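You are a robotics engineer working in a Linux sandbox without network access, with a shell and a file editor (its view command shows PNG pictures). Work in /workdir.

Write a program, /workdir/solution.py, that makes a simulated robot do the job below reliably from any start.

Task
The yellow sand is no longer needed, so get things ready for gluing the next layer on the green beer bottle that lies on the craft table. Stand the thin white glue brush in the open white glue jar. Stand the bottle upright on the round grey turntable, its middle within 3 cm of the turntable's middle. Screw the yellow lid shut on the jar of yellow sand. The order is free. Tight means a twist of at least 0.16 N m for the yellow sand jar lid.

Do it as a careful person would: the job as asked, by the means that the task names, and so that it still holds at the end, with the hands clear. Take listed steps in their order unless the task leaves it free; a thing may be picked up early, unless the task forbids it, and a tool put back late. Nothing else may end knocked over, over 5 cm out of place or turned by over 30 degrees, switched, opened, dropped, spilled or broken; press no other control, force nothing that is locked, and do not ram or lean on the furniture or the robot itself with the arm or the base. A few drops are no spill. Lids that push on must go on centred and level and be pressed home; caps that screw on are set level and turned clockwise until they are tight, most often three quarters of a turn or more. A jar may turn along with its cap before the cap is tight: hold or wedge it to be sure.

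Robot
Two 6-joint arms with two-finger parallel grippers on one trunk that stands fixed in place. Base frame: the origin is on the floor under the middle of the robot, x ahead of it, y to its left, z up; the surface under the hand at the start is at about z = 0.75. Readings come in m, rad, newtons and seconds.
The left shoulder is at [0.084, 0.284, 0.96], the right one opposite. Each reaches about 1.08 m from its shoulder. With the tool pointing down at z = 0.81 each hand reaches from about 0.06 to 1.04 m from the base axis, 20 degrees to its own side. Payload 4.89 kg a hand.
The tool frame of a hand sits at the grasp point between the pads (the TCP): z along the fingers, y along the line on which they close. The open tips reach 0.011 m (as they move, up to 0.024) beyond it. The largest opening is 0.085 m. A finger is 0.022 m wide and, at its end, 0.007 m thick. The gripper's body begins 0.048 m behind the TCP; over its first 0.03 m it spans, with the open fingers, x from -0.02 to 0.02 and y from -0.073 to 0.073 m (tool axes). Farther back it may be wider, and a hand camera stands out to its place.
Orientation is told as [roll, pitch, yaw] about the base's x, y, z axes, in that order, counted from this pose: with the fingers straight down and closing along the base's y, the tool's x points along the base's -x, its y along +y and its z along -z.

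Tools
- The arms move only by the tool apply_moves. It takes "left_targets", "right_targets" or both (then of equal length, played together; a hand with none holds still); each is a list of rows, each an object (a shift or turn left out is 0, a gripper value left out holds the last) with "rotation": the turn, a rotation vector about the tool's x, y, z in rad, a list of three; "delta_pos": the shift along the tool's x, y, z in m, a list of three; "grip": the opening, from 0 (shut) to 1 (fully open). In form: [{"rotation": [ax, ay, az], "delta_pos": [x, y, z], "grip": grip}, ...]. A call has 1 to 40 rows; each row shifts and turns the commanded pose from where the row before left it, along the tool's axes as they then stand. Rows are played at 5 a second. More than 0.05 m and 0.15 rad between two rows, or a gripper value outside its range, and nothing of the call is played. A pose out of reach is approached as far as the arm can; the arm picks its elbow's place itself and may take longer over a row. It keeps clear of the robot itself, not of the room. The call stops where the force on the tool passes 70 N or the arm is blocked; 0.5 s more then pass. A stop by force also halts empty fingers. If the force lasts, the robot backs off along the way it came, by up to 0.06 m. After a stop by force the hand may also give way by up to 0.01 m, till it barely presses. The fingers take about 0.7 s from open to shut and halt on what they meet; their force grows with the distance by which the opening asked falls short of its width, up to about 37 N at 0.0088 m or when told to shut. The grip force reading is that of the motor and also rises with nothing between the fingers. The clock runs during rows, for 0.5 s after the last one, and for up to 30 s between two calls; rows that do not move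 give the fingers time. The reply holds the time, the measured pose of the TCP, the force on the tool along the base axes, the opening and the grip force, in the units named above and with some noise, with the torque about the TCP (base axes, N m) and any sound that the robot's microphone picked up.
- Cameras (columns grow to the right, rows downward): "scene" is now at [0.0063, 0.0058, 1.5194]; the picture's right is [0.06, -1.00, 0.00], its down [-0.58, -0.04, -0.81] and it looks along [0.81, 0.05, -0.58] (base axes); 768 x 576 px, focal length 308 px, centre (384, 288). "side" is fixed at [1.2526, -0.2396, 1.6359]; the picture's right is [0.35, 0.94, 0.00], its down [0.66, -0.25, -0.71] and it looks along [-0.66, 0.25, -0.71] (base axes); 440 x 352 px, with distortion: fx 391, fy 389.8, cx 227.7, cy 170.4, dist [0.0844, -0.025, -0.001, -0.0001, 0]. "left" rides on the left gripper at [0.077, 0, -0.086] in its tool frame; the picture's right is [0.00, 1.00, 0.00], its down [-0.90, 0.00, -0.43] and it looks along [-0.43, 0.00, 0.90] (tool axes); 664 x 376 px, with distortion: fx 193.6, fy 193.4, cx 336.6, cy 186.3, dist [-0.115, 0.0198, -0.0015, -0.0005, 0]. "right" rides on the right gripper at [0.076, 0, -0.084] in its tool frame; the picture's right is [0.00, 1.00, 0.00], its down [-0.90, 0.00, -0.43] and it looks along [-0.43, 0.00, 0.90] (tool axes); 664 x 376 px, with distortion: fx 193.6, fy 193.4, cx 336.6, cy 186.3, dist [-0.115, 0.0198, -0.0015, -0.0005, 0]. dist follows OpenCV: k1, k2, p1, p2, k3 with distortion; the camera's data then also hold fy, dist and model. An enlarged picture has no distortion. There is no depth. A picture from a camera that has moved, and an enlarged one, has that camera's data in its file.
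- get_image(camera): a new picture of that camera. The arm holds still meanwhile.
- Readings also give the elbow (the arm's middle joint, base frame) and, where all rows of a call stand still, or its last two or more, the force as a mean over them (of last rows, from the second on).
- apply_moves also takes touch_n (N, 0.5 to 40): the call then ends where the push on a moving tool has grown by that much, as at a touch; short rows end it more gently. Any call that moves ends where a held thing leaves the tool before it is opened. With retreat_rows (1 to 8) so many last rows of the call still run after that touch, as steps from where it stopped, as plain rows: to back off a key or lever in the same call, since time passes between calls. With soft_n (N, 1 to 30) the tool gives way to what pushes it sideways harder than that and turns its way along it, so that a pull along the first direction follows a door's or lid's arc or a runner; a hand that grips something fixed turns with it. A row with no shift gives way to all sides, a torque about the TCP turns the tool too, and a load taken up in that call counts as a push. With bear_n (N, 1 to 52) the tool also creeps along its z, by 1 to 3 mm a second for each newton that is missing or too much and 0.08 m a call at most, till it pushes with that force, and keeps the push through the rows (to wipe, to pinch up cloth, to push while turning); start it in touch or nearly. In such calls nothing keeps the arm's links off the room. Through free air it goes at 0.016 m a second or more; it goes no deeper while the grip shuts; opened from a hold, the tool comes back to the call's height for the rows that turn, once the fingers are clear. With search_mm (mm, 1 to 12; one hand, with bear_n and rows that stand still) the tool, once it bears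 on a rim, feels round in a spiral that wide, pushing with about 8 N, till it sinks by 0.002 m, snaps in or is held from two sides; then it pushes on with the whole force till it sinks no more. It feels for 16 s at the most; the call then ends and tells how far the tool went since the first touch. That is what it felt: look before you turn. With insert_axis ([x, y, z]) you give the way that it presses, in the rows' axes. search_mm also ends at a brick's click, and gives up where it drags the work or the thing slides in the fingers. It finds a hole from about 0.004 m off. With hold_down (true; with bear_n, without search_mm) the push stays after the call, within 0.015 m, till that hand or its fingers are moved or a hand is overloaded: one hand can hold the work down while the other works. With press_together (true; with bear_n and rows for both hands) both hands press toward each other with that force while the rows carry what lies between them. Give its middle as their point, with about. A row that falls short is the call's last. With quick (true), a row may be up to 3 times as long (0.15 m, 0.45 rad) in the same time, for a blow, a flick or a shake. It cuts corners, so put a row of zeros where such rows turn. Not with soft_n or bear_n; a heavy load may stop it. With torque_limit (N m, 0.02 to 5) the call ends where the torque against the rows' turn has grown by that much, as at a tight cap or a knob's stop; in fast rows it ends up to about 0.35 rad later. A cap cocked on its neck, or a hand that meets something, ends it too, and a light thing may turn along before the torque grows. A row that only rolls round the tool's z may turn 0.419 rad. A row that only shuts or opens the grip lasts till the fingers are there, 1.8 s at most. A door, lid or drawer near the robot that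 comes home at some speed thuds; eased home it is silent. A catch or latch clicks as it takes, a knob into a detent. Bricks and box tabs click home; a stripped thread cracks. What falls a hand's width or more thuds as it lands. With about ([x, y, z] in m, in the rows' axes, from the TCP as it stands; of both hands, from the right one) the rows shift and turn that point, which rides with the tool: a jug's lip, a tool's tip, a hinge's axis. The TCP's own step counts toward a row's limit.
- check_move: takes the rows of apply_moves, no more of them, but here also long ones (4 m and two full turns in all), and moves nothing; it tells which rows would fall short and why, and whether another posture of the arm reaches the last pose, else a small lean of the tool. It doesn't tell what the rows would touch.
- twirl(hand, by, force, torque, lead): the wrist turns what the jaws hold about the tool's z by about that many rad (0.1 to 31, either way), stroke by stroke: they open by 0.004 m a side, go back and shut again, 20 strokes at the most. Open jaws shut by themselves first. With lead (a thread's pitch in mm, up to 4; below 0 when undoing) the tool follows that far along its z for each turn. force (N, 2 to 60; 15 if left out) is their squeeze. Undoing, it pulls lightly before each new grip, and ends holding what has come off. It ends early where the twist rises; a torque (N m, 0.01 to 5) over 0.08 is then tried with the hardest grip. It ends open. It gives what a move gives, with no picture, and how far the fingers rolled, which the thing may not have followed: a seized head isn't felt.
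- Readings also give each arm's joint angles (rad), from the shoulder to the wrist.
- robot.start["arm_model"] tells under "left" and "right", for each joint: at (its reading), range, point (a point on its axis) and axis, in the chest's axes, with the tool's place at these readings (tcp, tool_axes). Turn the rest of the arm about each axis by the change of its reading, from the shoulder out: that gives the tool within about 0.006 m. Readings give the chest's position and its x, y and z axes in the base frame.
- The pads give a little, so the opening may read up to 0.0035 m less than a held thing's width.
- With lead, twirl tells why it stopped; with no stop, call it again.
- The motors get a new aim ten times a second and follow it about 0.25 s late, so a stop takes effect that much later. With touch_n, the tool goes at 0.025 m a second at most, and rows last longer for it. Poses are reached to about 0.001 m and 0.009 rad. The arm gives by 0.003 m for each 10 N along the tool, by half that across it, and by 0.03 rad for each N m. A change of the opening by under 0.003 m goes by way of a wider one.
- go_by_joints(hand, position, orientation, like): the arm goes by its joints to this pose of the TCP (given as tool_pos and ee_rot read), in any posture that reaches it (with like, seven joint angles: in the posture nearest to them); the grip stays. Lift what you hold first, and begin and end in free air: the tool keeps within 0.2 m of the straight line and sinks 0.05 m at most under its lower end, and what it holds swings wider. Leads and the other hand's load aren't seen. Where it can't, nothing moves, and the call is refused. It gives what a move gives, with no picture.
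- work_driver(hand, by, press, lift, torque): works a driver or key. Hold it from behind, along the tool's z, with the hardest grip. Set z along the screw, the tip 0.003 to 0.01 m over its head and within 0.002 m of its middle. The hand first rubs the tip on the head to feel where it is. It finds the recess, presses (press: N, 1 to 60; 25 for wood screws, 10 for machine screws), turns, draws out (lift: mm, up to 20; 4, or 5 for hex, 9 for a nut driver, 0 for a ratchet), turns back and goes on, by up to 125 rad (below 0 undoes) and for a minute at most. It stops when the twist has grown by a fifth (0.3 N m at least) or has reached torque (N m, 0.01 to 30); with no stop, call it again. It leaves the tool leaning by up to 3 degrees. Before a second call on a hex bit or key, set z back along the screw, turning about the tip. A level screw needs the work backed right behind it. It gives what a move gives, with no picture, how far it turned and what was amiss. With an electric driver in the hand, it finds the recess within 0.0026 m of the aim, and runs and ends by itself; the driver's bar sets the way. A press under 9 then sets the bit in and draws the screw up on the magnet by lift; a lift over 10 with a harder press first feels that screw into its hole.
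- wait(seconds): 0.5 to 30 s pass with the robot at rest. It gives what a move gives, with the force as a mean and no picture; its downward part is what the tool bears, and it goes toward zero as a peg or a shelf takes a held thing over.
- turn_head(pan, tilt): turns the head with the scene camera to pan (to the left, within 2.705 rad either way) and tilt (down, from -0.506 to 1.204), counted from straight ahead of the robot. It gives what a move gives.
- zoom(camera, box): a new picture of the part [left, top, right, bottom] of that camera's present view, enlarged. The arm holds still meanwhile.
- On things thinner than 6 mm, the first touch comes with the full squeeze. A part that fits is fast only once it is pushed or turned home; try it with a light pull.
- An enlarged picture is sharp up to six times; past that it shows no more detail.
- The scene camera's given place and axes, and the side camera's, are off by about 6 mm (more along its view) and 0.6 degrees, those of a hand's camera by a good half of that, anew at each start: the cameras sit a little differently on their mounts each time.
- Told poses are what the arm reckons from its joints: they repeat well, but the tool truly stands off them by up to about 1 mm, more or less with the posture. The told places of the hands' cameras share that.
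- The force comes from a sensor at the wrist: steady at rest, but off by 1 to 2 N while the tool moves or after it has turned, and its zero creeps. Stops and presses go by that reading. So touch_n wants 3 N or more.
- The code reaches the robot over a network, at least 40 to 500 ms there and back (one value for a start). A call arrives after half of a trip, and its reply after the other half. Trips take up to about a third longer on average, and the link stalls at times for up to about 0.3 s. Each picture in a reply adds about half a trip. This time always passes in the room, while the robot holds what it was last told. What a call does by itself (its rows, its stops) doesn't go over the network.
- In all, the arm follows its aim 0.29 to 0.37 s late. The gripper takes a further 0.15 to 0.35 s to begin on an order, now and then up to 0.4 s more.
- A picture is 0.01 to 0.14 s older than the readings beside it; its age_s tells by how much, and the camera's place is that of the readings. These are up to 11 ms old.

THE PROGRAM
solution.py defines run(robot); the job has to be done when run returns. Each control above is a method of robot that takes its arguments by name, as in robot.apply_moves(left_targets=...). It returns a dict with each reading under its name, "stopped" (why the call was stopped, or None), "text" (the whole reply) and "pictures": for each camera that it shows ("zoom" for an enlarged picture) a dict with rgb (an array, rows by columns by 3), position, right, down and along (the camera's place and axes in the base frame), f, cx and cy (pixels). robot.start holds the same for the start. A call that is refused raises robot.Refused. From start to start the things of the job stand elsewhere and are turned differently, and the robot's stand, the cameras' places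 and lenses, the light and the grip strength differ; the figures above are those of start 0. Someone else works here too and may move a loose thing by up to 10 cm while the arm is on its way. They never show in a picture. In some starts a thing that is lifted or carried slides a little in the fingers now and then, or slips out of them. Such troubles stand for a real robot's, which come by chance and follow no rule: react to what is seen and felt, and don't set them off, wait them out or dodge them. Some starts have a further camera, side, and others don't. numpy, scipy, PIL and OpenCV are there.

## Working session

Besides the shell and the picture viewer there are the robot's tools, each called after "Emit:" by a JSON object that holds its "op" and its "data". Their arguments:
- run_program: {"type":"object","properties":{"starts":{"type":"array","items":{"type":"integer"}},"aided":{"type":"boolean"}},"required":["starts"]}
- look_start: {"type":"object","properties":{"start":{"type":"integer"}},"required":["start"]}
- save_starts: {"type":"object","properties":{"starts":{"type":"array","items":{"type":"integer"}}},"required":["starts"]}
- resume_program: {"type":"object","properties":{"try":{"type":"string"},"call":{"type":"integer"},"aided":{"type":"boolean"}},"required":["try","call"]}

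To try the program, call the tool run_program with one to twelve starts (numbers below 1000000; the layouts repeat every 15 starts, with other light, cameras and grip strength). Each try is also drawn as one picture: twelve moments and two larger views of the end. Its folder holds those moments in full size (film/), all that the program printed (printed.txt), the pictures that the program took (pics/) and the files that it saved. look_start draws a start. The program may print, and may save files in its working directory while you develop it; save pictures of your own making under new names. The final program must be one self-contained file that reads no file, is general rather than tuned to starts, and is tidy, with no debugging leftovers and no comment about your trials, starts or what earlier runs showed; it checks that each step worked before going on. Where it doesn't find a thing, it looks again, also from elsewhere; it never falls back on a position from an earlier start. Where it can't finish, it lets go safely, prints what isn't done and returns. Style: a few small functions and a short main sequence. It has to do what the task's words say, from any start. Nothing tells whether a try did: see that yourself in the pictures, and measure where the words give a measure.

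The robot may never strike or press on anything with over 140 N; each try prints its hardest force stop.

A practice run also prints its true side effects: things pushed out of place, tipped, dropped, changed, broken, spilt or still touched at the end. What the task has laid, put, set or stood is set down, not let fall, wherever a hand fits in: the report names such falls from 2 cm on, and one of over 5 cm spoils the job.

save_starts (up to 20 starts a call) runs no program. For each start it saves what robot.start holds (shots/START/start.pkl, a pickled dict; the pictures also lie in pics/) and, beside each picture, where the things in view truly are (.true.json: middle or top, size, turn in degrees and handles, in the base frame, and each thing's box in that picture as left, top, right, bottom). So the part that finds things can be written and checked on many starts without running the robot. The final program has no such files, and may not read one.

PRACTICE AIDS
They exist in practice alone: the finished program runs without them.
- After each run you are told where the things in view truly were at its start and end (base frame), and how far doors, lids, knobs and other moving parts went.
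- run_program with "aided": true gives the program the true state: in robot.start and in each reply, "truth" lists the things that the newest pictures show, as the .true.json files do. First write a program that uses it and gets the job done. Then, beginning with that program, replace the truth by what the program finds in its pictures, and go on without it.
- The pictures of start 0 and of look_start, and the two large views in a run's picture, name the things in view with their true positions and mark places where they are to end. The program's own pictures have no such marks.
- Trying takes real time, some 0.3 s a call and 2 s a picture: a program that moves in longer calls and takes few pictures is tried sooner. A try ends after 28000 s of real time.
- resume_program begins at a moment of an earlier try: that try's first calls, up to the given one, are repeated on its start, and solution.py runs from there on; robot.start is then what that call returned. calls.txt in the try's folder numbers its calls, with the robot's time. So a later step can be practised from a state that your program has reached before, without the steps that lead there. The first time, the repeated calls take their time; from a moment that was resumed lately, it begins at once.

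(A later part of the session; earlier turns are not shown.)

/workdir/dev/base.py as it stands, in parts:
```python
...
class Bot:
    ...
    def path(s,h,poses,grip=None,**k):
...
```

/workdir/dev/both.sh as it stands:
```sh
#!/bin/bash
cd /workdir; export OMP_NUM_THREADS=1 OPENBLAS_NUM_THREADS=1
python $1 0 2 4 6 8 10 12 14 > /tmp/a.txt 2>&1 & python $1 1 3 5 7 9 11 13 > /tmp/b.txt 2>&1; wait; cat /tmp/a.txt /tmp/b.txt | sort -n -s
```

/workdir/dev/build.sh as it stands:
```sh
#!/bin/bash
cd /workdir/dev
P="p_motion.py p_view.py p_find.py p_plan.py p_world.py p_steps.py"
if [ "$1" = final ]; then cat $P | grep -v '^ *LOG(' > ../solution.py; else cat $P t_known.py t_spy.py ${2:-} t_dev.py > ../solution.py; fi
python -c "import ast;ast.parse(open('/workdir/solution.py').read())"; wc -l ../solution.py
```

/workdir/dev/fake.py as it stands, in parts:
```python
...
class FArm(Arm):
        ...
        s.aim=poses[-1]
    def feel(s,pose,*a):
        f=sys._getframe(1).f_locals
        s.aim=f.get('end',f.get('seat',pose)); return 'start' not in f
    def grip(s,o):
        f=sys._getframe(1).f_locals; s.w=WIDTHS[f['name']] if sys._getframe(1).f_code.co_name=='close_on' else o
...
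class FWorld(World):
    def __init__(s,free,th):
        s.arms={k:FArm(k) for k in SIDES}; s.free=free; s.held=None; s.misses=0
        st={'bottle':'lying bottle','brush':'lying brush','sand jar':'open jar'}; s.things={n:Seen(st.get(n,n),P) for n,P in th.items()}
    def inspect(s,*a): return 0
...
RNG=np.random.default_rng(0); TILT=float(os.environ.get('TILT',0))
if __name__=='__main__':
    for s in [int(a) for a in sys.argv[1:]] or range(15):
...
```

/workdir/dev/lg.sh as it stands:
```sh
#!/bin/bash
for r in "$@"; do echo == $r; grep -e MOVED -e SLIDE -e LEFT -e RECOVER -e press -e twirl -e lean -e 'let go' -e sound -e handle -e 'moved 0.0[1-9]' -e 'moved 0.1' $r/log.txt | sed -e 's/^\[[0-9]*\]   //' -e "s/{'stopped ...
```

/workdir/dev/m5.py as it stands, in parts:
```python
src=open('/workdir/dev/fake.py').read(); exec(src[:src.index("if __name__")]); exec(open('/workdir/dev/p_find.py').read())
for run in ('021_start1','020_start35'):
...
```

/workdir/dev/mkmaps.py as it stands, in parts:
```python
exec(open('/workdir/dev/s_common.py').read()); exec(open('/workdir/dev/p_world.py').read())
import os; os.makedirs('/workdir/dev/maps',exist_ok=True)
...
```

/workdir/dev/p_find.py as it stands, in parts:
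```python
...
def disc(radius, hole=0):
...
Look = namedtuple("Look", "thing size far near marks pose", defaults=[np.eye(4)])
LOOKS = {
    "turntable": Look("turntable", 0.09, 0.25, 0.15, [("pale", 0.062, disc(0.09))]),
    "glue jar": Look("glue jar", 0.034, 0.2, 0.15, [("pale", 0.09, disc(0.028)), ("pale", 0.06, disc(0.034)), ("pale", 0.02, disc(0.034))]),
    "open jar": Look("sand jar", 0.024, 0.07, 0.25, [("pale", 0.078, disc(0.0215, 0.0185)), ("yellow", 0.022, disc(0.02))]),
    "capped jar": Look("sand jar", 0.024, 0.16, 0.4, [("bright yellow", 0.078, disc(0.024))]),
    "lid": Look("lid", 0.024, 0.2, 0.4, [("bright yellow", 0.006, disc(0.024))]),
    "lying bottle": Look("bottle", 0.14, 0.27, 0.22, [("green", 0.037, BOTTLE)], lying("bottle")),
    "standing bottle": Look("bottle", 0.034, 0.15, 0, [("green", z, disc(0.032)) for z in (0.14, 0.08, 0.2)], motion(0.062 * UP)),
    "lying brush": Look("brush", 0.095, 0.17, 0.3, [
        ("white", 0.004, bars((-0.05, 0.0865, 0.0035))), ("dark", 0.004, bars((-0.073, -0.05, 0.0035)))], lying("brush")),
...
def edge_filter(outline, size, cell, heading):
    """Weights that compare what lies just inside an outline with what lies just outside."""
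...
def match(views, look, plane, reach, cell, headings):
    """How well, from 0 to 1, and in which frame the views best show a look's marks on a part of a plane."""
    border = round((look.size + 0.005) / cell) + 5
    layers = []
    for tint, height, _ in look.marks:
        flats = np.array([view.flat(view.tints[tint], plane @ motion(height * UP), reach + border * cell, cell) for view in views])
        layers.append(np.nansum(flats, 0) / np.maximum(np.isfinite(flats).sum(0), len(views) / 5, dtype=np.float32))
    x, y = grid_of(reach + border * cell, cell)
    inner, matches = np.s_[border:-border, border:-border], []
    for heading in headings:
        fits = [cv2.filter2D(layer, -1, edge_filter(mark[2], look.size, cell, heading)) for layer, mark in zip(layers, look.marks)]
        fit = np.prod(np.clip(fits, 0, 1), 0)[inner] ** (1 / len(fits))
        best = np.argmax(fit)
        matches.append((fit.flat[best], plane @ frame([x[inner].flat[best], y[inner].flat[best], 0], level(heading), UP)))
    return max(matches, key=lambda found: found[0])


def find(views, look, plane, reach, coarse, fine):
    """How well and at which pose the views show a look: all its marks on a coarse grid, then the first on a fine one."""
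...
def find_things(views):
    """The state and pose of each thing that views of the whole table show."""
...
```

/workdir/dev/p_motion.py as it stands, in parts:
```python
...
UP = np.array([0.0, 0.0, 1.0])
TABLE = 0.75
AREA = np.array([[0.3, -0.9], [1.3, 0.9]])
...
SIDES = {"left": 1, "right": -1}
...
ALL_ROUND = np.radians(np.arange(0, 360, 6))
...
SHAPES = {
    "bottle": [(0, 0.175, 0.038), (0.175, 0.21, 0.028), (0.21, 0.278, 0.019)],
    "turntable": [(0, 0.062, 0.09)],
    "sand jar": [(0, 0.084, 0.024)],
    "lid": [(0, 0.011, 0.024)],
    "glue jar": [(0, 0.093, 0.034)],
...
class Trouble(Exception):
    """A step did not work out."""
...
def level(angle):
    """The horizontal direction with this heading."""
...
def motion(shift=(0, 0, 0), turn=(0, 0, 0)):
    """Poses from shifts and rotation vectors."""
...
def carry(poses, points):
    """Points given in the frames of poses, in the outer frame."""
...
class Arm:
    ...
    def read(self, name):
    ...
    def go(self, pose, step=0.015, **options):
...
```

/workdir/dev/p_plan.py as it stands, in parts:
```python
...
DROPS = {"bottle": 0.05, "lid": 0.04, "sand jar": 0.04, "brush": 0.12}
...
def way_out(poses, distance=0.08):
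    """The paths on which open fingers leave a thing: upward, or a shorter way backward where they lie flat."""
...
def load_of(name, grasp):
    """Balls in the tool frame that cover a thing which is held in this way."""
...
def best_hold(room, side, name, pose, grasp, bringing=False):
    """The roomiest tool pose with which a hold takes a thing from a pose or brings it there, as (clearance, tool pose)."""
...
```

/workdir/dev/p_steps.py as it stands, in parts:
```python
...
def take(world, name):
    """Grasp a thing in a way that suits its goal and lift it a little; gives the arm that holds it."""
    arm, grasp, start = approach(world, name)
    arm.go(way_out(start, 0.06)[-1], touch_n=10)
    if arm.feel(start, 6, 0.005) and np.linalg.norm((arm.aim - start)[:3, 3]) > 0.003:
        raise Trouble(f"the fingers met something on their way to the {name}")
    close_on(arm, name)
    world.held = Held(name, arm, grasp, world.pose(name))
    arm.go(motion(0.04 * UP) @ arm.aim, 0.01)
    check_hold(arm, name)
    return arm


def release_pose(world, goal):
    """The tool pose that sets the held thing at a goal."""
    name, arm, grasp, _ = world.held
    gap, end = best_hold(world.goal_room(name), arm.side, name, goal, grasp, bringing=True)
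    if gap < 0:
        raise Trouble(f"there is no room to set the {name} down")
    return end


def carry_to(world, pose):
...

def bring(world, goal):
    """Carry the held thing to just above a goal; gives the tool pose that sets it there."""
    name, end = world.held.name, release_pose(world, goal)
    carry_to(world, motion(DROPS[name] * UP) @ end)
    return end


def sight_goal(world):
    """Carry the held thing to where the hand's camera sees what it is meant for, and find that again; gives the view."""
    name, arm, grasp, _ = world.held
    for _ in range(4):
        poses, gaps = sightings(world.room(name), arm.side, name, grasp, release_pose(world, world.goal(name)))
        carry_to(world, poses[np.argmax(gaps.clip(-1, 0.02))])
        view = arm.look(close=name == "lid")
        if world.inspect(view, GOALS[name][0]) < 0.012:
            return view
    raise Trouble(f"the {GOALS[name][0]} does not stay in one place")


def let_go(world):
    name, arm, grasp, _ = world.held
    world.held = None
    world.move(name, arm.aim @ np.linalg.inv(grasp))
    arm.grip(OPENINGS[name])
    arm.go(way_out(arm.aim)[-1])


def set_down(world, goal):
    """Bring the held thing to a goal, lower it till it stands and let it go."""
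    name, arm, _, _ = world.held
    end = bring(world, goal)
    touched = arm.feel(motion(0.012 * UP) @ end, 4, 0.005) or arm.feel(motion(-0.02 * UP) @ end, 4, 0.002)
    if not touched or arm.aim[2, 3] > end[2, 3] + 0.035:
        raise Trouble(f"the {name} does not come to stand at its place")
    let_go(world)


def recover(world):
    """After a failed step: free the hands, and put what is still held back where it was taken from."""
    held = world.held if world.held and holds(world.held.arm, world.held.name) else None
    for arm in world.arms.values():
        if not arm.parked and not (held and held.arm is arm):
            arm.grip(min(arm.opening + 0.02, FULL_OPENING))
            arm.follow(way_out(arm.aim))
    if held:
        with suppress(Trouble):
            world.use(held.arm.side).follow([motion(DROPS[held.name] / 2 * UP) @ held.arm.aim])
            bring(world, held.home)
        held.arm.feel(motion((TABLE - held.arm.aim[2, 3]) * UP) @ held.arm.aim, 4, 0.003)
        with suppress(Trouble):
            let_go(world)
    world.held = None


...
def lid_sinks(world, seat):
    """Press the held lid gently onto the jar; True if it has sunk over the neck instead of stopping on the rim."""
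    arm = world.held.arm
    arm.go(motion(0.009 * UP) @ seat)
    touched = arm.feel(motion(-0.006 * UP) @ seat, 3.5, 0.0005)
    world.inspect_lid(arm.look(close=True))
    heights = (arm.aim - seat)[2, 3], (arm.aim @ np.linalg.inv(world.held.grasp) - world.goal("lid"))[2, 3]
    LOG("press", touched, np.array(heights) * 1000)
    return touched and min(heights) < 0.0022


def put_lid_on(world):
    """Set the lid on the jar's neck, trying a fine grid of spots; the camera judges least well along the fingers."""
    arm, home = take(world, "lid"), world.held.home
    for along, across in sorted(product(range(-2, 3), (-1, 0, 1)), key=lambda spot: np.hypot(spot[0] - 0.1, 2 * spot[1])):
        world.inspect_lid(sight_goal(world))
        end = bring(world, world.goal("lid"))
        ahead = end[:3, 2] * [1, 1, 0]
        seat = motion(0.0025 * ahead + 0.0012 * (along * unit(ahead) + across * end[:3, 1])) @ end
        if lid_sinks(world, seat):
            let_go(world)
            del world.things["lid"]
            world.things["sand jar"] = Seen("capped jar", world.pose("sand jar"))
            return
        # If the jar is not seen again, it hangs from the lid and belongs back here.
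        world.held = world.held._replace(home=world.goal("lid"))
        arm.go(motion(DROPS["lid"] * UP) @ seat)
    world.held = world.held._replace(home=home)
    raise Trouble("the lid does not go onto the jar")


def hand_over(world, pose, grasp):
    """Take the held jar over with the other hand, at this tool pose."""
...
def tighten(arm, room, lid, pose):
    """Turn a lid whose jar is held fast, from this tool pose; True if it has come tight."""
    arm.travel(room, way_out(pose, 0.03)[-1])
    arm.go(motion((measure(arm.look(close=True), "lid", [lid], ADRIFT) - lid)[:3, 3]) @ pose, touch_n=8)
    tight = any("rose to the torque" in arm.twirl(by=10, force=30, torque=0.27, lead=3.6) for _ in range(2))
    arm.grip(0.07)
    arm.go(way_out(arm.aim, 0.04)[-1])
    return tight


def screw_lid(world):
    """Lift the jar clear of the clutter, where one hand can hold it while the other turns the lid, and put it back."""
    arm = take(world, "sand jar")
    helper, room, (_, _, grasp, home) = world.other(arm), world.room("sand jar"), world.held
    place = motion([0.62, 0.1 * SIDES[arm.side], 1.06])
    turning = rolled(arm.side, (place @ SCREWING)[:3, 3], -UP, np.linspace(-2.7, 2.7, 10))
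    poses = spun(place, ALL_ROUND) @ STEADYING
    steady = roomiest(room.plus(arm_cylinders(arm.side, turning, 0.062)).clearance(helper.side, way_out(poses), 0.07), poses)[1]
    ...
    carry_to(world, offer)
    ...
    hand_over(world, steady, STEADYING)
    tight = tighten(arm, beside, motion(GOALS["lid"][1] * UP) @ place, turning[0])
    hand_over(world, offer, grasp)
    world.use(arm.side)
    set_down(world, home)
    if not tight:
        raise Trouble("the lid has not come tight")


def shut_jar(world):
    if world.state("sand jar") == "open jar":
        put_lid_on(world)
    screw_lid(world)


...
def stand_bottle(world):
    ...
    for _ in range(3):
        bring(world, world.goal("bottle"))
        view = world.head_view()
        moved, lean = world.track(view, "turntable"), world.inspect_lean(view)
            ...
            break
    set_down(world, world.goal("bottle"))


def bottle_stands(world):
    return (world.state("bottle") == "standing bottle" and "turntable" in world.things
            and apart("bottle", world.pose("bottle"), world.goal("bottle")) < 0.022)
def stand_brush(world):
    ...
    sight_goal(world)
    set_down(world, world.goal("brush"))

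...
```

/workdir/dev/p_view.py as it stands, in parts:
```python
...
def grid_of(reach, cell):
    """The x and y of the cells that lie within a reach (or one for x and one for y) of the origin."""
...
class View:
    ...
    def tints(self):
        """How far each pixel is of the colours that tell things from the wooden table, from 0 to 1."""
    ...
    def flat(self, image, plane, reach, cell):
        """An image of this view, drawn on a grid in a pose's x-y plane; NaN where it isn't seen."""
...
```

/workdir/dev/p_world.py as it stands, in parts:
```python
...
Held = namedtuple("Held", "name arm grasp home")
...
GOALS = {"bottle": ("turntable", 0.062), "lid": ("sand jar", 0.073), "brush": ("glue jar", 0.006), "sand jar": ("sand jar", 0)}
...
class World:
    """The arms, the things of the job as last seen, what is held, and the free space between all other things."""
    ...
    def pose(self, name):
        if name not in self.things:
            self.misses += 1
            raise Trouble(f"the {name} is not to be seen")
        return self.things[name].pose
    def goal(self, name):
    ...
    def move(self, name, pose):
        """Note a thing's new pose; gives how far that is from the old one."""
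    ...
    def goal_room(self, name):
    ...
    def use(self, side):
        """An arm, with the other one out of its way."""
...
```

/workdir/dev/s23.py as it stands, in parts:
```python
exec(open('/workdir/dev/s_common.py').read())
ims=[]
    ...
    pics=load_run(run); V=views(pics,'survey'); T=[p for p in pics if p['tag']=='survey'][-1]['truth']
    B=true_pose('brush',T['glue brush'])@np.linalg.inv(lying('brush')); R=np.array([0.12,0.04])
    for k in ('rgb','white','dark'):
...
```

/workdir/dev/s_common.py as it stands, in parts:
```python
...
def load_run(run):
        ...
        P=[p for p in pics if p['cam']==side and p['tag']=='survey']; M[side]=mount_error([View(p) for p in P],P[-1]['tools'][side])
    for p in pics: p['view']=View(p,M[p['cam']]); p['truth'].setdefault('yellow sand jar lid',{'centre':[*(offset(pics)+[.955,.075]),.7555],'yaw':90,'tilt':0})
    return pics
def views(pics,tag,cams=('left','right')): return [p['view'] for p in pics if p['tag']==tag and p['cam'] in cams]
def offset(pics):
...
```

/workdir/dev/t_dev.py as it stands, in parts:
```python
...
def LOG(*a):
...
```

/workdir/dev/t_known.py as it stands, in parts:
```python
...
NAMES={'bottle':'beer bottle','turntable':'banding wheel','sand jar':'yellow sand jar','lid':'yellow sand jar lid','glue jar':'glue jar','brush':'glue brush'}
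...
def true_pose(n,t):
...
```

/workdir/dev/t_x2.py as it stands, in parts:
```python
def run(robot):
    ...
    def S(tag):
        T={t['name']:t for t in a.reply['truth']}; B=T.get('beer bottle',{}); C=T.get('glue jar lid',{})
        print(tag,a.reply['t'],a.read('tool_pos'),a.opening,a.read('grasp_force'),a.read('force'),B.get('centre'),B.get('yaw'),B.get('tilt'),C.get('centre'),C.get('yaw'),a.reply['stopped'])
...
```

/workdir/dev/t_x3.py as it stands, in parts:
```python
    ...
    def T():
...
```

View /workdir/out/a.png

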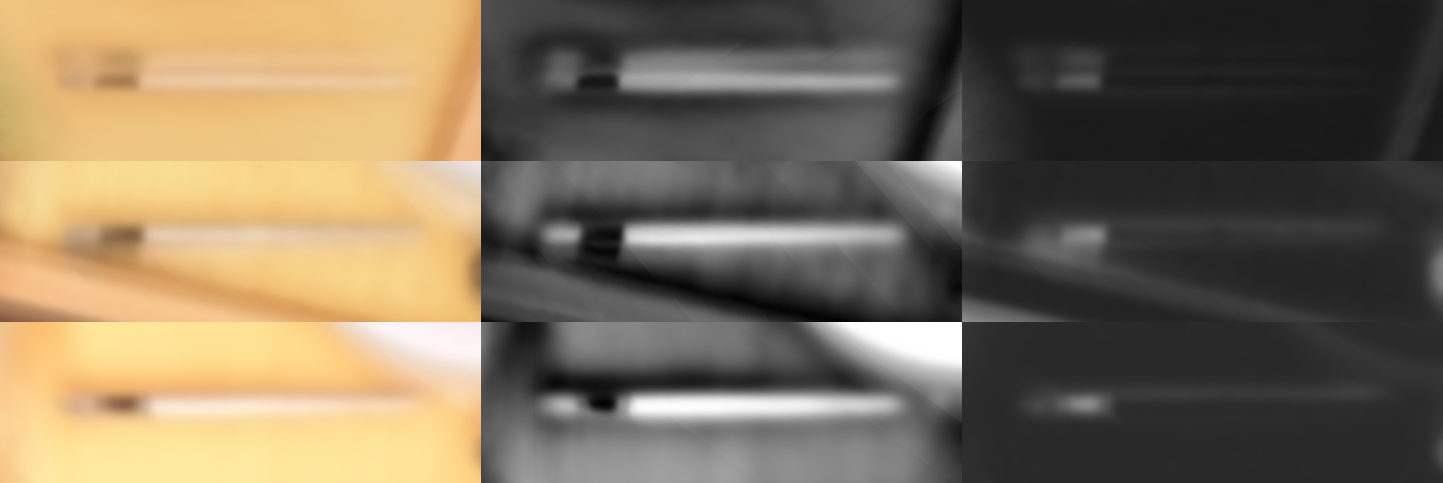

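View /workdir/out/b.png

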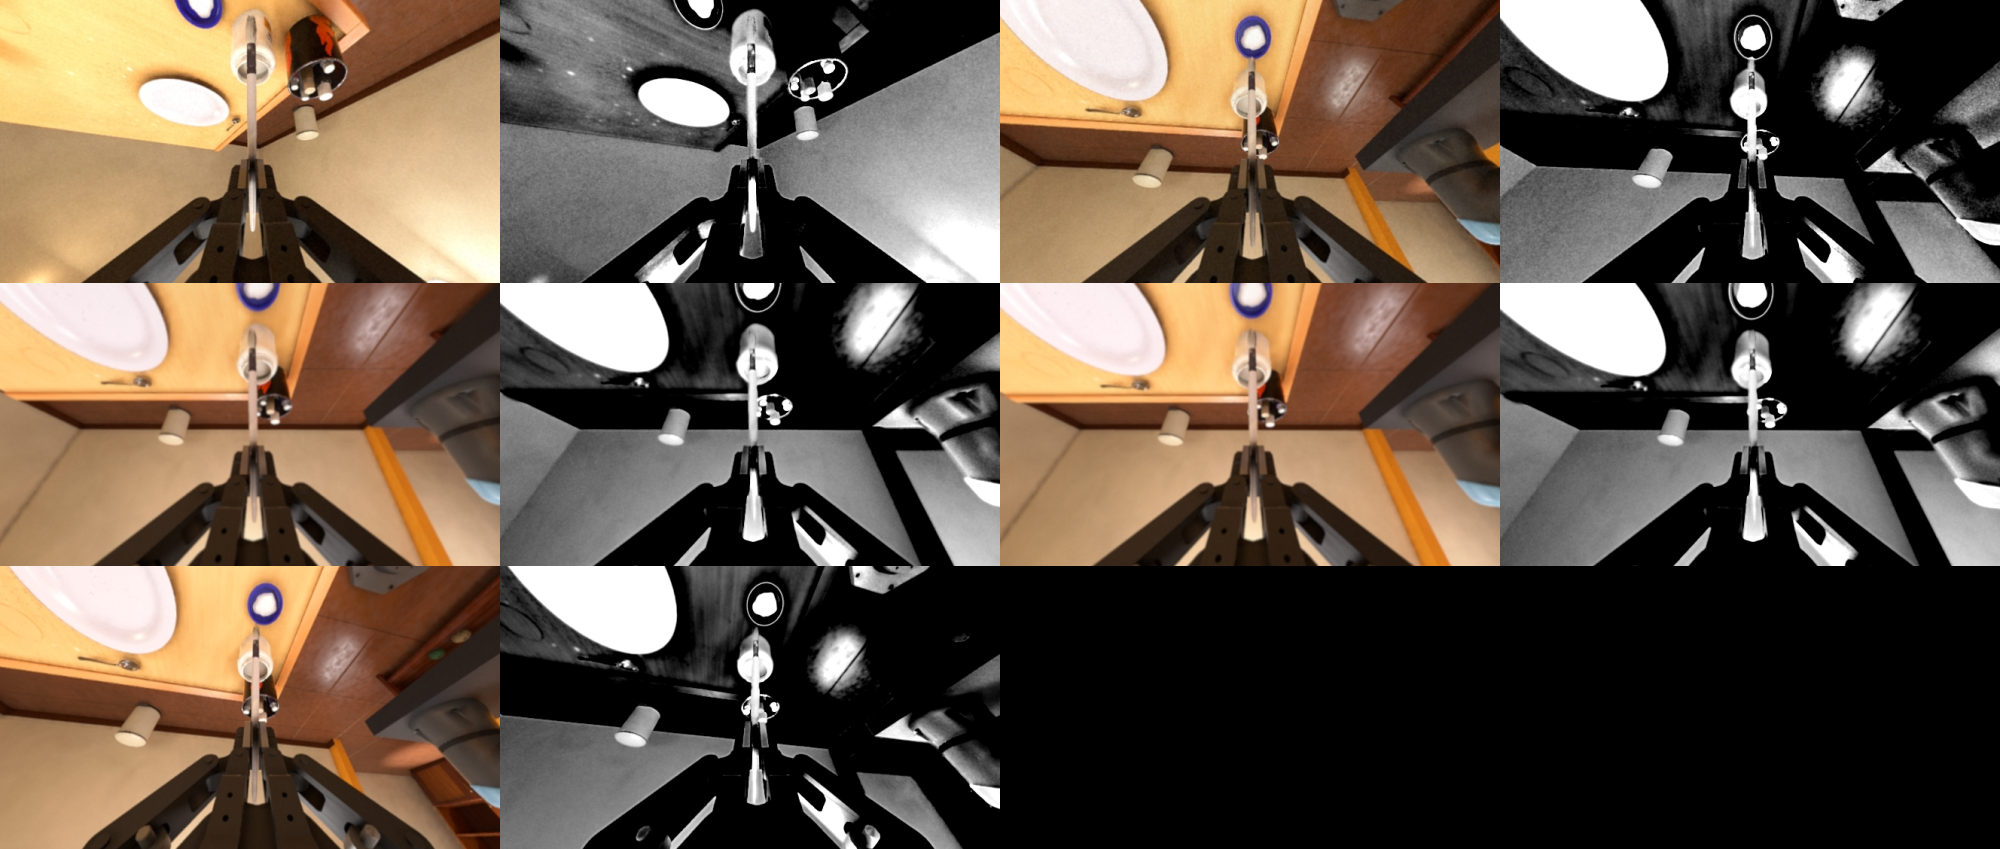

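```bash
cd /workdir && ls -d runs/*/pics.pkl | tr '\n' ' '; cat > dev/s24.py <<'E'
import os
exec(open('/workdir/dev/s_common.py').read())
RUNS=[r.split('/')[-2] for r in sorted(glob.glob('/workdir/runs/0*/pics.pkl')) if r.split('/')[-2][:3] in('018','021','022','023','027')]
def fitmap(views,look,plane,reach,cell,headings,power):
    border=round((look.size+0.005)/cell)+5; layers=[]
    x,y=grid_of(reach+border*cell,cell); pts=carry(plane,np.stack([x,y,0*x],-1))
    W=np.array([(0.5/np.linalg.norm(pts-v.pose[:3,3],axis=-1))**power for v in views],np.float32)
    for tint,height,_ in look.marks:
        flats=np.array([view.flat(view.tints[tint],plane@motion(height*UP),reach+border*cell,cell) for view in views])
        layers.append(np.nansum(flats*W,0)/np.maximum((np.isfinite(flats)*W).sum(0),W.sum(0)/5))
    inner=np.s_[border:-border,border:-border]
    best=np.max([np.prod(np.clip([cv2.filter2D(l,-1,edge_filter(m[2],look.size,cell,h)) for l,m in zip(layers,look.marks)],0,1),0)[inner]**(1/len(layers)) for h in headings],0)
    return best,pts[inner]
def present(state,T):
    t=T[NAMES[LOOKS[state].thing]]; capped=T['yellow sand jar lid']['centre'][2]>0.8
    return {'open jar':not capped,'capped jar':capped,'lid':not capped,'lying bottle':T['beer bottle']['tilt']>45,'standing bottle':T['beer bottle']['tilt']<45,'lying brush':T['glue brush']['tilt']<45}.get(state,True)
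if __name__=='__main__':
  out=[]
  for run in RUNS[int(sys.argv[1])::2]:
    pics=load_run(run); tags=list(dict.fromkeys(p['tag'] for p in pics if p['tag'].startswith('survey')))
    for tg in dict.fromkeys([tags[0],tags[-1]]):
        V=views(pics,tg); T=[p for p in pics if p['tag']==tg][-1]['truth']
        if len(V)<24: continue
        for state,look in LOOKS.items():
            t=T[NAMES[look.thing]]; c=np.array(t.get('centre',t.get('top')))
            for power in (0,3,6):
                F,P=fitmap(V,look,motion([*AREA.mean(0),TABLE]),np.array([0.4,0.75]),0.004,ALL_ROUND if look.pose[2,2]==0 else [0.],power)
                d=np.linalg.norm(P[...,:2]-c[:2],axis=-1); pr=present(state,T)
                out.append((run,tg,state,power,F[d<0.015].max() if pr else np.nan,F[d>max(0.03,look.size)].max() if pr else F.max()))
        for v in V: v.__dict__.pop('tints',None)
  pickle.dump(out,open(f'/tmp/fit{sys.argv[1]}.pkl','wb'))
E
export OMP_NUM_THREADS=1 OPENBLAS_NUM_THREADS=1; time (python dev/s24.py 0 & python dev/s24.py 1; wait)
python - <<'E'
import pickle,numpy as np
o=pickle.load(open('/tmp/fit0.pkl','rb'))+pickle.load(open('/tmp/fit1.pkl','rb'))
for st in dict.fromkeys(r[2] for r in o):
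    for pw in (0,3,6):
        a=np.array([r[4:] for r in o if r[2]==st and r[3]==pw]); p=np.isfinite(a[:,0])
        print(f'{st:16s} p{pw} n{p.sum()} true min {np.sort(a[p,0])[:3].round(2)} false(present) {np.sort(a[p,1])[-2:].round(2)} false(absent) {np.sort(a[~p,1])[-2:].round(2)} worst ratio {np.sort(a[p,0]/a[p,1])[:2].round(2)}')
E
```

```text
runs/009_start0/pics.pkl runs/010_start13/pics.pkl runs/010_start7/pics.pkl runs/011_start7/pics.pkl runs/014_start7/pics.pkl runs/015_start7/pics.pkl runs/016_start16/pics.pkl runs/016_start17/pics.pkl runs/016_start23/pics.pkl runs/016_start24/pics.pkl runs/016_start26/pics.pkl runs/016_start27/pics.pkl runs/016_start28/pics.pkl runs/016_start29/pics.pkl runs/017_start24/pics.pkl runs/018_start30/pics.pkl runs/018_start31/pics.pkl runs/018_start33/pics.pkl runs/018_start34/pics.pkl runs/018_start35/pics.pkl runs/018_start36/pics.pkl runs/018_start40/pics.pkl runs/018_start42/pics.pkl runs/020_start35/pics.pkl runs/021_start1/pics.pkl runs/022_start45/pics.pkl runs/022_start49/pics.pkl runs/022_start54/pics.pkl runs/022_start57/pics.pkl runs/023_start13/pics.pkl runs/023_start62/pics.pkl runs/023_start63/pics.pkl runs/023_start66/pics.pkl runs/023_start67/pics.pkl runs/023_start68/pics.pkl runs/027_start13/pics.pkl runs/027_start69/pics.pkl runs/027_start70/pics.pkl runs/027_start71/pics.pkl runs/027_start72/pics.pkl runs/027_start74/pics.pkl turntable        p0 n42 true min [0.43 0.43 0.43] false(present) [0.31 0.32] false(absent) [] worst ratio [1.56 1.59]
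turntable        p3 n42 true min [0.52 0.52 0.52] false(present) [0.31 0.31] false(absent) [] worst ratio [1.88 1.93]
turntable        p6 n42 true min [0.57 0.58 0.59] false(present) [0.3  0.33] false(absent) [] worst ratio [1.82 2.06]
glue jar         p0 n42 true min [0.25 0.27 0.27] false(present) [0.23 0.24] false(absent) [] worst ratio [1.32 1.36]
glue jar         p3 n42 true min [0.28 0.29 0.29] false(present) [0.29 0.3 ] false(absent) [] worst ratio [1.12 1.13]
glue jar         p6 n42 true min [0.28 0.31 0.31] false(present) [0.35 0.35] false(absent) [] worst ratio [0.99 0.99]
open jar         p0 n25 true min [0.09 0.13 0.16] false(present) [0.09 0.09] false(absent) [0.05 0.07] worst ratio [1.45 1.91]
open jar         p3 n25 true min [0.1  0.13 0.17] false(present) [0.07 0.08] false(absent) [0.05 0.06] worst ratio [1.79 2.2 ]
open jar         p6 n25 true min [0.12 0.14 0.18] false(present) [0.07 0.07] false(absent) [0.06 0.06] worst ratio [2.24 2.28]
capped jar       p0 n17 true min [0.29 0.3  0.3 ] false(present) [0.08 0.09] false(absent) [0.07 0.07] worst ratio [3.38 3.58]
capped jar       p3 n17 true min [0.3  0.3  0.31] false(present) [0.1  0.11] false(absent) [0.09 0.09] worst ratio [2.83 2.96]
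capped jar       p6 n17 true min [0.31 0.31 0.33] false(present) [0.11 0.12] false(absent) [0.12 0.12] worst ratio [2.62 2.71]
lid              p0 n25 true min [0.4  0.41 0.42] false(present) [0.14 0.17] false(absent) [0.12 0.14] worst ratio [2.56 3.26]
lid              p3 n25 true min [0.43 0.43 0.43] false(present) [0.12 0.17] false(absent) [0.11 0.14] worst ratio [2.67 3.56]
lid              p6 n25 true min [0.45 0.46 0.46] false(present) [0.13 0.18] false(absent) [0.13 0.16] worst ratio [2.76 3.42]
lying bottle     p0 n25 true min [0.41 0.47 0.47] false(present) [0.25 0.26] false(absent) [0.18 0.19] worst ratio [1.87 1.95]
lying bottle     p3 n25 true min [0.48 0.51 0.52] false(present) [0.28 0.28] false(absent) [0.21 0.22] worst ratio [1.89 1.96]
lying bottle     p6 n25 true min [0.53 0.54 0.55] false(present) [0.29 0.3 ] false(absent) [0.24 0.24] worst ratio [1.9  1.96]
standing bottle  p0 n17 true min [0.21 0.22 0.22] false(present) [0.12 0.12] false(absent) [0.09 0.09] worst ratio [2.12 2.3 ]
standing bottle  p3 n17 true min [0.21 0.21 0.21] false(present) [0.11 0.11] false(absent) [0.11 0.11] worst ratio [2.39 2.51]
standing bottle  p6 n17 true min [0.2  0.21 0.22] false(present) [0.1  0.11] false(absent) [0.13 0.13] worst ratio [2.38 2.42]
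lying brush      p0 n25 true min [0.14 0.2  0.23] false(present) [0.15 0.16] false(absent) [0.17 0.17] worst ratio [1.26 1.65]
lying brush      p3 n25 true min [0.23 0.29 0.3 ] false(present) [0.14 0.16] false(absent) [0.15 0.16] worst ratio [2.06 2.1 ]
lying brush      p6 n25 true min [0.28 0.31 0.31] false(present) [0.15 0.16] false(absent) [0.15 0.15] worst ratio [2.03 2.08]
real	8m32.947s
user	15m23.487s
sys	0m37.959s
```

```bash
cd /workdir && cat > dev/s25.py <<'E'
src=open('/workdir/dev/s24.py').read(); exec(src[:src.index("if __name__")])
G=LOOKS['glue jar']
VAR={'now':G,
 'white':G._replace(marks=[('white',z,o) for _,z,o in G.marks]),
 'four':G._replace(marks=[("pale",0.093,disc(0.028)),("pale",0.072,disc(0.034)),("pale",0.04,disc(0.034)),("pale",0.005,disc(0.034))]),
 'two':G._replace(marks=[("pale",0.093,disc(0.028)),("pale",0.005,disc(0.034))]),
 'top':G._replace(marks=[("pale",0.093,disc(0.028)),("pale",0.072,disc(0.034))]),
 'ring':G._replace(marks=[("pale",0.093,disc(0.028)),("white",0.093,disc(0.028,0.022)),("pale",0.06,disc(0.034)),("pale",0.01,disc(0.034))]),
}
out=[]
for run in RUNS[int(sys.argv[1])::2]:
    pics=load_run(run); tags=list(dict.fromkeys(p['tag'] for p in pics if p['tag'].startswith('survey')))
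    for tg in dict.fromkeys([tags[0],tags[-1]]):
        V=views(pics,tg); T=[p for p in pics if p['tag']==tg][-1]['truth']; c=np.array(T['glue jar']['centre'])
        if len(V)<24: continue
        for k,look in VAR.items():
            for power in (0,3):
                F,P=fitmap(V,look,motion([*AREA.mean(0),TABLE]),np.array([0.4,0.75]),0.004,[0.],power)
                d=np.linalg.norm(P[...,:2]-c[:2],axis=-1); Ff=np.where(d>0.034,F,0)
                out.append((run,tg,k,power,F[d<0.015].max(),Ff.max(),*(P.reshape(-1,3)[Ff.argmax()][:2]-offset(pics))))
        for v in V: v.__dict__.pop('tints',None)
pickle.dump(out,open(f'/tmp/fit{sys.argv[1]}.pkl','wb'))
E
export OMP_NUM_THREADS=1 OPENBLAS_NUM_THREADS=1; time (python dev/s25.py 0 & python dev/s25.py 1; wait)
python - <<'E'
import pickle,numpy as np
o=pickle.load(open('/tmp/fit0.pkl','rb'))+pickle.load(open('/tmp/fit1.pkl','rb'))
for st in dict.fromkeys(r[2] for r in o):
    for pw in (0,3):
        a=np.array([r[4:] for r in o if r[2]==st and r[3]==pw]); i=np.argsort(a[:,0]/a[:,1])
        print(f'{st:8s} p{pw} true min {np.sort(a[:,0])[:3].round(2)} false {np.sort(a[:,1])[-2:].round(2)} worst ratio {(a[:,0]/a[:,1])[i[:3]].round(2)} at {a[i[:3],2:].round(2).tolist()}')
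E
```

```text
now      p0 true min [0.25 0.27 0.27] false [0.23 0.24] worst ratio [1.32 1.36 1.4 ] at [[0.81, -0.1], [0.81, -0.1], [0.81, -0.09]]
now      p3 true min [0.28 0.29 0.29] false [0.29 0.3 ] worst ratio [1.12 1.13 1.14] at [[0.81, -0.1], [0.82, -0.1], [0.81, -0.09]]
white    p0 true min [0.23 0.23 0.24] false [0.17 0.18] worst ratio [1.53 1.54 1.57] at [[0.57, -0.31], [0.82, -0.1], [0.82, -0.09]]
white    p3 true min [0.26 0.27 0.27] false [0.22 0.23] worst ratio [1.29 1.31 1.36] at [[0.82, -0.1], [0.57, -0.31], [0.82, -0.1]]
four     p0 true min [0.26 0.27 0.28] false [0.19 0.19] worst ratio [1.61 1.64 1.71] at [[0.81, -0.09], [0.81, -0.09], [0.57, -0.31]]
four     p3 true min [0.29 0.3  0.31] false [0.25 0.25] worst ratio [1.4  1.44 1.45] at [[0.81, -0.09], [0.81, -0.09], [0.82, -0.1]]
two      p0 true min [0.23 0.23 0.24] false [0.16 0.18] worst ratio [1.64 1.82 1.83] at [[0.57, -0.31], [0.56, 0.52], [0.58, -0.32]]
two      p3 true min [0.24 0.25 0.26] false [0.2 0.2] worst ratio [1.43 1.45 1.52] at [[0.57, -0.32], [0.58, -0.33], [0.58, -0.33]]
top      p0 true min [0.33 0.34 0.35] false [0.22 0.23] worst ratio [1.6  1.68 1.71] at [[0.81, -0.09], [0.69, -0.28], [0.81, -0.09]]
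top      p3 true min [0.33 0.36 0.37] false [0.27 0.27] worst ratio [1.37 1.4  1.46] at [[0.81, -0.09], [0.81, -0.09], [0.81, -0.09]]
ring     p0 true min [0.23 0.25 0.26] false [0.14 0.15] worst ratio [2.05 2.12 2.14] at [[0.58, -0.32], [0.57, -0.32], [0.58, -0.31]]
ring     p3 true min [0.27 0.27 0.28] false [0.17 0.18] worst ratio [1.72 1.74 1.88] at [[0.58, -0.32], [0.57, -0.32], [0.81, -0.09]]
real	2m55.104s
user	4m45.486s
sys	0m37.146s
```

```bash
cd /workdir && cat > dev/s26.py <<'E'
src=open('/workdir/dev/s25.py').read(); exec(src[:src.index("out=[]\nfor run")])
VAR['ringp']=G._replace(marks=[("pale",0.093,disc(0.028)),("pale",0.093,disc(0.028,0.022)),("pale",0.06,disc(0.034)),("pale",0.01,disc(0.034))])
VAR['ends']=G._replace(marks=[("pale",0.093,disc(0.028)),("white",0.093,disc(0.028,0.022)),("pale",0.072,disc(0.034)),("pale",0.005,disc(0.034))])
if not os.path.exists('/tmp/gj.pkl'):
    S=[]
    for run in RUNS:
        for p in load_run(run):
            if p['tag']=='close' and p['cam'] in SIDES and 0.004<p['widths'][p['cam']]<0.009: S.append((run,p['view'],np.array(p['truth']['glue jar']['centre'])))
    pickle.dump(S,open('/tmp/gj.pkl','wb'))
S=pickle.load(open('/tmp/gj.pkl','rb')); print(len(S))
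for k,look in VAR.items():
    R=[]
    for run,v,c in S:
        pl=motion([*c[:2],TABLE]); F,P=fitmap([v],look,pl,0.16,0.002,[0.],0); d=np.linalg.norm(P[...,:2]-c[:2],axis=-1)
        fit,pose=find([v],look,pl,0.12,0.002,0.0004)
        R.append((F[d<0.015].max(),F[d>0.034].max(),1000*d.flat[np.where(d<0.034,F,0).argmax()],1000*np.linalg.norm(pose[:2,3]-c[:2])))
    R=np.array(R); print(f'{k:6s} true {np.sort(R[:,0])[:3].round(2)} false {np.sort(R[:,1])[-3:].round(2)} ratio {np.sort(R[:,0]/R[:,1])[:3].round(2)} coarse err {np.sort(R[:,2])[-4:].round(0)} fine err {np.sort(R[:,3])[-4:].round(0)}')
E
python dev/s26.py
```

```text
19
now    true [0.13 0.18 0.2 ] false [0.13 0.14 0.15] ratio [1.49 1.52 1.53] coarse err [3. 3. 4. 6.] fine err [4. 5. 8. 8.]
white  true [0.12 0.18 0.19] false [0.11 0.11 0.12] ratio [1.09 1.7  1.95] coarse err [3. 3. 3. 3.] fine err [2. 3. 3. 4.]
four   true [0.17 0.18 0.19] false [0.1  0.11 0.11] ratio [1.91 1.94 1.98] coarse err [4. 4. 6. 6.] fine err [3. 3. 4. 4.]
two    true [0.18 0.18 0.18] false [0.2 0.2 0.2] ratio [0.93 0.94 0.97] coarse err [4. 4. 4. 4.] fine err [ 5. 84. 86. 87.]
top    true [0.2  0.23 0.24] false [0.19 0.19 0.21] ratio [1.34 1.39 1.51] coarse err [3. 3. 3. 3.] fine err [4. 4. 4. 5.]
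ring   true [0.17 0.18 0.2 ] false [0.11 0.11 0.12] ratio [1.8  1.94 2.  ] coarse err [3. 3. 3. 4.] fine err [4. 4. 4. 5.]
ringp  true [0.15 0.16 0.18] false [0.12 0.12 0.13] ratio [1.51 1.53 1.61] coarse err [3. 3. 3. 4.] fine err [4. 4. 4. 5.]
ends   true [0.18 0.19 0.21] false [0.12 0.12 0.13] ratio [1.91 1.91 2.01] coarse err [2. 2. 2. 3.] fine err [4. 4. 4. 5.]
```

```bash
cd /workdir && python - <<'E'
p='dev/p_find.py'; s=open(p).read()
old=s[s.index('    layers = []\n    for tint, height, _ in look.marks:'):s.index('    inner, matches =')]
new='''    x, y = grid_of(reach + border * cell, cell)
    points = carry(plane, np.stack([x, y, 0 * x], -1))
    nearness = np.array([np.linalg.norm(points - view.pose[:3, 3], axis=-1) ** -3 for view in views], np.float32)
    layers = []
    for tint, height, _ in look.marks:
        flats = nearness * [view.flat(view.tints[tint], plane @ motion(height * UP), reach + border * cell, cell) for view in views]
        layers.append(np.nansum(flats, 0) / np.maximum((np.isfinite(flats) * nearness).sum(0), nearness.sum(0) / 5))
'''
s=s.replace(old,new)
s=s.replace('''Look("turntable", 0.09, 0.25, 0.15,''','''Look("turntable", 0.09, 0.35, 0.15,''')
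s=s.replace('''Look("glue jar", 0.034, 0.2, 0.15, [("pale", 0.09, disc(0.028)), ("pale", 0.06, disc(0.034)), ("pale", 0.02, disc(0.034))]),''','''Look("glue jar", 0.034, 0.2, 0.13, [
        ("pale", 0.093, disc(0.028)), ("white", 0.093, disc(0.028, 0.022)), ("pale", 0.072, disc(0.034)), ("pale", 0.005, disc(0.034))]),''')
s=s.replace('Look("sand jar", 0.024, 0.16, 0.4,','Look("sand jar", 0.024, 0.18, 0.4,').replace('Look("lid", 0.024, 0.2, 0.4,','Look("lid", 0.024, 0.24, 0.4,').replace('Look("bottle", 0.14, 0.27, 0.22,','Look("bottle", 0.14, 0.32, 0.22,').replace('Look("brush", 0.095, 0.17, 0.3,','Look("brush", 0.095, 0.18, 0.3,')
open(p,'w').write(s)
E
grep -h MOVED runs/0*/log.txt | cut -c1-150 | head -40; grep -l MOVED runs/0*/log.txt | tr '\n' ' '
cat > dev/s27.py <<'E'
src=open('/workdir/dev/s24.py').read(); exec(src[:src.index("if __name__")])
_f=find; FIT=[]
def find(*a): r=_f(*a); FIT.append(r[0]); return r
for run in RUNS[int(sys.argv[1])::2]:
    pics=load_run(run); tags=list(dict.fromkeys(p['tag'] for p in pics if p['tag'].startswith('survey')))
    for tg in dict.fromkeys([tags[0],tags[-1]]):
        V=views(pics,tg); T=[p for p in pics if p['tag']==tg][-1]['truth']
        if len(V)<24: continue
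        FIT.clear(); th=find_things(V); bad=[]
        for (state,look),f in zip(LOOKS.items(),FIT):
            pr=present(state,T); got=look.thing in th and th[look.thing].state==state
            if pr!=got: bad.append(f'{state} WRONG {f:.2f}')
            elif pr:
                e=np.linalg.norm((carry(th[look.thing].pose-true_pose(look.thing,T[NAMES[look.thing]]),np.array([[0,0,SHAPES[look.thing][-1][1]/2]])))[0,:2])*1000
                if e>6 or f<1.25*look.far: bad.append(f'{state} e{e:.0f} f{f:.2f}')
        print(run,tg,f'gj{FIT[1]:.2f}',bad,flush=True)
        for v in V: v.__dict__.pop('tints',None)
E
export OMP_NUM_THREADS=1 OPENBLAS_NUM_THREADS=1; time (python dev/s27.py 0 > /tmp/a.txt & python dev/s27.py 1 > /tmp/b.txt; wait); cat /tmp/a.txt /tmp/b.txt | sort
```

```text
[500]   [500] MOVED glue brush [0.515 0.304 0.845] -> [0.522 0.316 0.837] yaw -81.0 tilt 69 tools [[0.52, 0.23, 0.91], [0.52, -0.66, 1.2]]
runs/027_start72/log.txt 018_start30 survey gj0.34 []
018_start31 survey gj0.36 []
018_start33 survey gj0.37 []
018_start34 survey gj0.34 ['glue jar e7 f0.34']
018_start35 survey gj0.34 []
018_start36 survey gj0.32 []
018_start40 survey gj0.30 []
018_start42 survey gj0.35 []
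021_start1 survey gj0.36 []
021_start1 survey4 gj0.36 []
022_start45 survey gj0.36 []
022_start45 survey5 gj0.35 []
022_start49 survey gj0.31 []
022_start49 survey5 gj0.32 []
022_start54 survey gj0.33 []
022_start54 survey4 gj0.32 []
022_start57 survey gj0.35 []
022_start57 survey5 gj0.35 ['standing bottle e8 f0.28']
023_start13 survey gj0.30 []
023_start13 survey6 gj0.30 ['capped jar e7 f0.31', 'standing bottle e7 f0.21']
023_start62 survey gj0.35 []
023_start62 survey4 gj0.35 []
023_start63 survey gj0.33 []
023_start63 survey4 gj0.34 []
023_start66 survey gj0.31 []
023_start66 survey4 gj0.31 []
023_start67 survey gj0.31 []
023_start67 survey4 gj0.31 ['standing bottle e8 f0.31']
023_start68 survey gj0.30 []
023_start68 survey5 gj0.27 ['standing bottle e9 f0.24']
027_start13 survey gj0.31 []
027_start13 survey4 gj0.32 ['standing bottle e8 f0.21']
027_start69 survey gj0.31 []
027_start69 survey5 gj0.30 ['standing bottle e9 f0.27']
027_start70 survey gj0.32 []
027_start70 survey4 gj0.31 ['standing bottle e8 f0.22']
027_start71 survey gj0.30 []
027_start71 survey6 gj0.28 []
027_start72 survey gj0.29 []
027_start72 survey4 gj0.30 ['standing bottle e8 f0.25']
027_start74 survey gj0.35 []
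027_start74 survey4 gj0.35 ['standing bottle e6 f0.34']
real	4m40.305s
user	7m53.659s
sys	0m42.103s
```

```bash
cd /workdir && python - <<'E'
p='dev/p_steps.py'; s=open(p).read()
def rep(a,b,n=1):
    global s
    assert s.count(a)==n,(a,s.count(a)); s=s.replace(a,b)
rep('world.held = Held(name, arm, grasp, world.pose(name))','world.held = Held(name, arm, grasp, start @ np.linalg.inv(grasp))')
rep('''def release_pose(world, goal):
    """The tool pose that sets the held thing at a goal."""
    name, arm, grasp, _ = world.held
    gap, end = best_hold(world.goal_room(name), arm.side, name, goal, grasp, bringing=True)''','''def release_pose(world):
    """The tool pose that sets the held thing at its goal."""
    name, arm, grasp, _ = world.held
    gap, end = best_hold(world.goal_room(name), arm.side, name, world.goal(name), grasp, bringing=True)''')
rep('''def bring(world, goal):
    """Carry the held thing to just above a goal; gives the tool pose that sets it there."""
    name, end = world.held.name, release_pose(world, goal)
    carry_to(world, motion(DROPS[name] * UP) @ end)
    return end
''','''def carry_over(world, pose):
    carry_to(world, motion(DROPS[world.held.name] * UP) @ pose)
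''')
rep('grasp, release_pose(world, world.goal(name)))','grasp, release_pose(world))')
rep('''def set_down(world, goal):
    """Bring the held thing to a goal, lower it till it stands and let it go."""
    name, arm, _, _ = world.held
    end = bring(world, goal)
''','''def set_down(world, end):
    """Bring the held thing over a tool pose, lower it till it stands and let it go."""
    name, arm, _, _ = world.held
    carry_over(world, end)
''')
rep('            bring(world, held.home)\n','            carry_over(world, held.home @ held.grasp)\n')
rep('''            let_go(world)
    world.held = None
''','''            let_go(world)
    world.held = None
    world.misses += 1
''')
rep('''        end = bring(world, world.goal("lid"))
''','''        end = release_pose(world)
''')
rep('''    arm = world.held.arm
    arm.go(motion(0.009 * UP) @ seat)''','''    arm = world.held.arm
    carry_over(world, seat)
    arm.go(motion(0.009 * UP) @ seat)''')
rep('home=world.goal("lid"))','home=seat @ np.linalg.inv(world.held.grasp))')
rep('''    tight = tighten(arm, beside, motion(GOALS["lid"][1] * UP) @ place, turning[0])
    hand_over(world, offer, grasp)
    world.use(arm.side)
    set_down(world, home)
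    if not tight:
        raise Trouble("the lid has not come tight")
''','''    try:
        tighten(arm, beside, motion(GOALS["lid"][1] * UP) @ place, turning[0])
    finally:
        hand_over(world, offer, grasp)
    world.use(arm.side)
    set_down(world, home @ grasp)
''')
rep('''from this tool pose; True if it has come tight."""''','''from this tool pose, till it is tight."""''')
rep('''    arm.go(way_out(arm.aim, 0.04)[-1])
    return tight
''','''    arm.go(way_out(arm.aim, 0.04)[-1])
    if not tight:
        raise Trouble("the lid has not come tight")
''')
rep('        bring(world, world.goal("bottle"))\n','        carry_over(world, release_pose(world))\n')
rep('set_down(world, world.goal("bottle"))','set_down(world, release_pose(world))')
rep('set_down(world, world.goal("brush"))','set_down(world, release_pose(world))')
open(p,'w').write(s)
p='dev/p_world.py'; s=open(p).read()
rep('''            self.misses += 1
''','')
open(p,'w').write(s)
p='dev/fake.py'; s=open(p).read()
print(s[s.index('def feel'):s.index('def grip')])
E
time dev/both.sh dev/fake.py
```

```text
def feel(s,pose,*a):
        f=sys._getframe(1).f_locals
        s.aim=f.get('end',f.get('seat',pose)); return 'start' not in f
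    
0 lid l1 13/56 az48 | san l0 48/44 az54 | bot r0 15/43 az18 | bru l0 26/59 az102  carry_to<carry_over:10
1 lid l2 57/46 az-54 | san r0 34/31 az54 | bot r2 58/49 az30 | bru l0 26/64 az102  carry_to<carry_over:11 carry_to<carry_over:9
2 lid l1 40/64 az-96 | san l0 59/59 az-102 | bot r0 70/42 az24 | bru l0 33/39 az108  carry_to<carry_over:10
3 lid l1 57/31 az102 | san l0 26/24 az96 | bot r0 60/43 az18 | bru l0 26/60 az96  carry_to<carry_over:10 carry_to<carry_over:8
4 lid l0 39/43 az-114 | san l0 34/29 az-114 | bot r0 17/27 az-0 | bru l0 30/59 az96  carry_to<carry_over:10 carry_to<carry_over:11 carry_to<carry_over:9
5 lid l1 58/41 az-108 | san l0 38/33 az-96 | bot r0 16/43 az18 | bru l0 26/61 az96  carry_to<carry_over:10 carry_to<carry_over:11
6 lid l1 55/36 az-66 | san l0 39/36 az108 | bot r0 60/43 az18 | bru l0 26/59 az96  carry_to<carry_over:10
7 lid l2 58/44 az-36 | san r1 58/58 az42 | bot r2 58/43 az30 | bru l0 33/39 az108  carry_to<carry_over:11 carry_to<carry_over:9
8 lid l2 41/40 az-42 | san r1 35/35 az72 | bot r0 70/42 az24 | bru l0 33/39 az108  carry_to<carry_over:11
9 lid l2 57/26 az24 | san l0 17/15 az138 | bot r0 55/40 az12 | bru l2 22/50 az96  carry_to<carry_over:11 carry_to<carry_over:5
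10 lid l0 30/30 az-60 | san l0 20/19 az-162 | bot r2 58/49 az30 | bru l0 26/59 az96  carry_to<carry_over:10 carry_to<carry_over:9
11 lid l3 26/76 az-78 | san l0 68/68 az-84 | bot r0 63/42 az24 | bru l0 33/39 az108  carry_to<carry_over:11
12 lid r0 40/35 az102 | san l0 32/29 az102 | bot r2 22/47 az24 | bru l2 7/55 az96  carry_to<carry_over:10 carry_to<carry_over:9
13 lid l1 19/38 az54 | san r0 37/37 az60 | bot r0 70/42 az24 | bru l0 33/39 az108  carry_to<carry_over:10
14 lid l1 12/42 az48 | san l0 41/41 az48 | bot r0 63/42 az24 | bru l0 33/39 az108  carry_to<carry_over:10
real	2m42.321s
user	4m58.153s
sys	0m6.278s
```

```bash
cd /workdir && cat > dev/t_pert.py <<'E'

_survey=World.survey; DONE=set()
def survey(w):
    rng=np.random.default_rng(int(abs(w.robot.start['left_tool_pos'][0])*1e4)+len(DONE))
    if not DONE: w.misses=int(rng.integers(1,3)); LOG('PERT misses',w.misses)
    _survey(w)
    phase='jar' if w.state('sand jar')=='open jar' else 'bottle' if w.state('bottle')=='lying bottle' else 'brush' if 'redo' in DONE else 'redo'
    if phase in DONE: return
    DONE.add(phase)
    for n in {'jar':['lid','sand jar'],'bottle':['bottle','turntable'],'brush':['brush','glue jar'],'redo':[]}[phase]:
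        if n not in w.things: continue
        room=w.room(n); P=w.pose(n); best=None
        for _ in range(60):
            d=(0.028 if n=='turntable' else rng.uniform(0.05,0.095))*level(rng.uniform(0,6.28)); Q=motion(d)@P
            B=load_of(n,np.linalg.inv(Q)); g=(room.gap(B[:,:3])-B[:,3]).min()
            if best is None or min(g,0.04)>best[0]: best=(min(g,0.04),d,Q)
        LOG('PERT',n,best[1]); w.move(n,best[2])
World.survey=survey
E
sed -i 's/-e MOVED/-e PERT -e MOVED/' dev/lg.sh; dev/build.sh dev t_pert.py
```

```text
1108 ../solution.py
```

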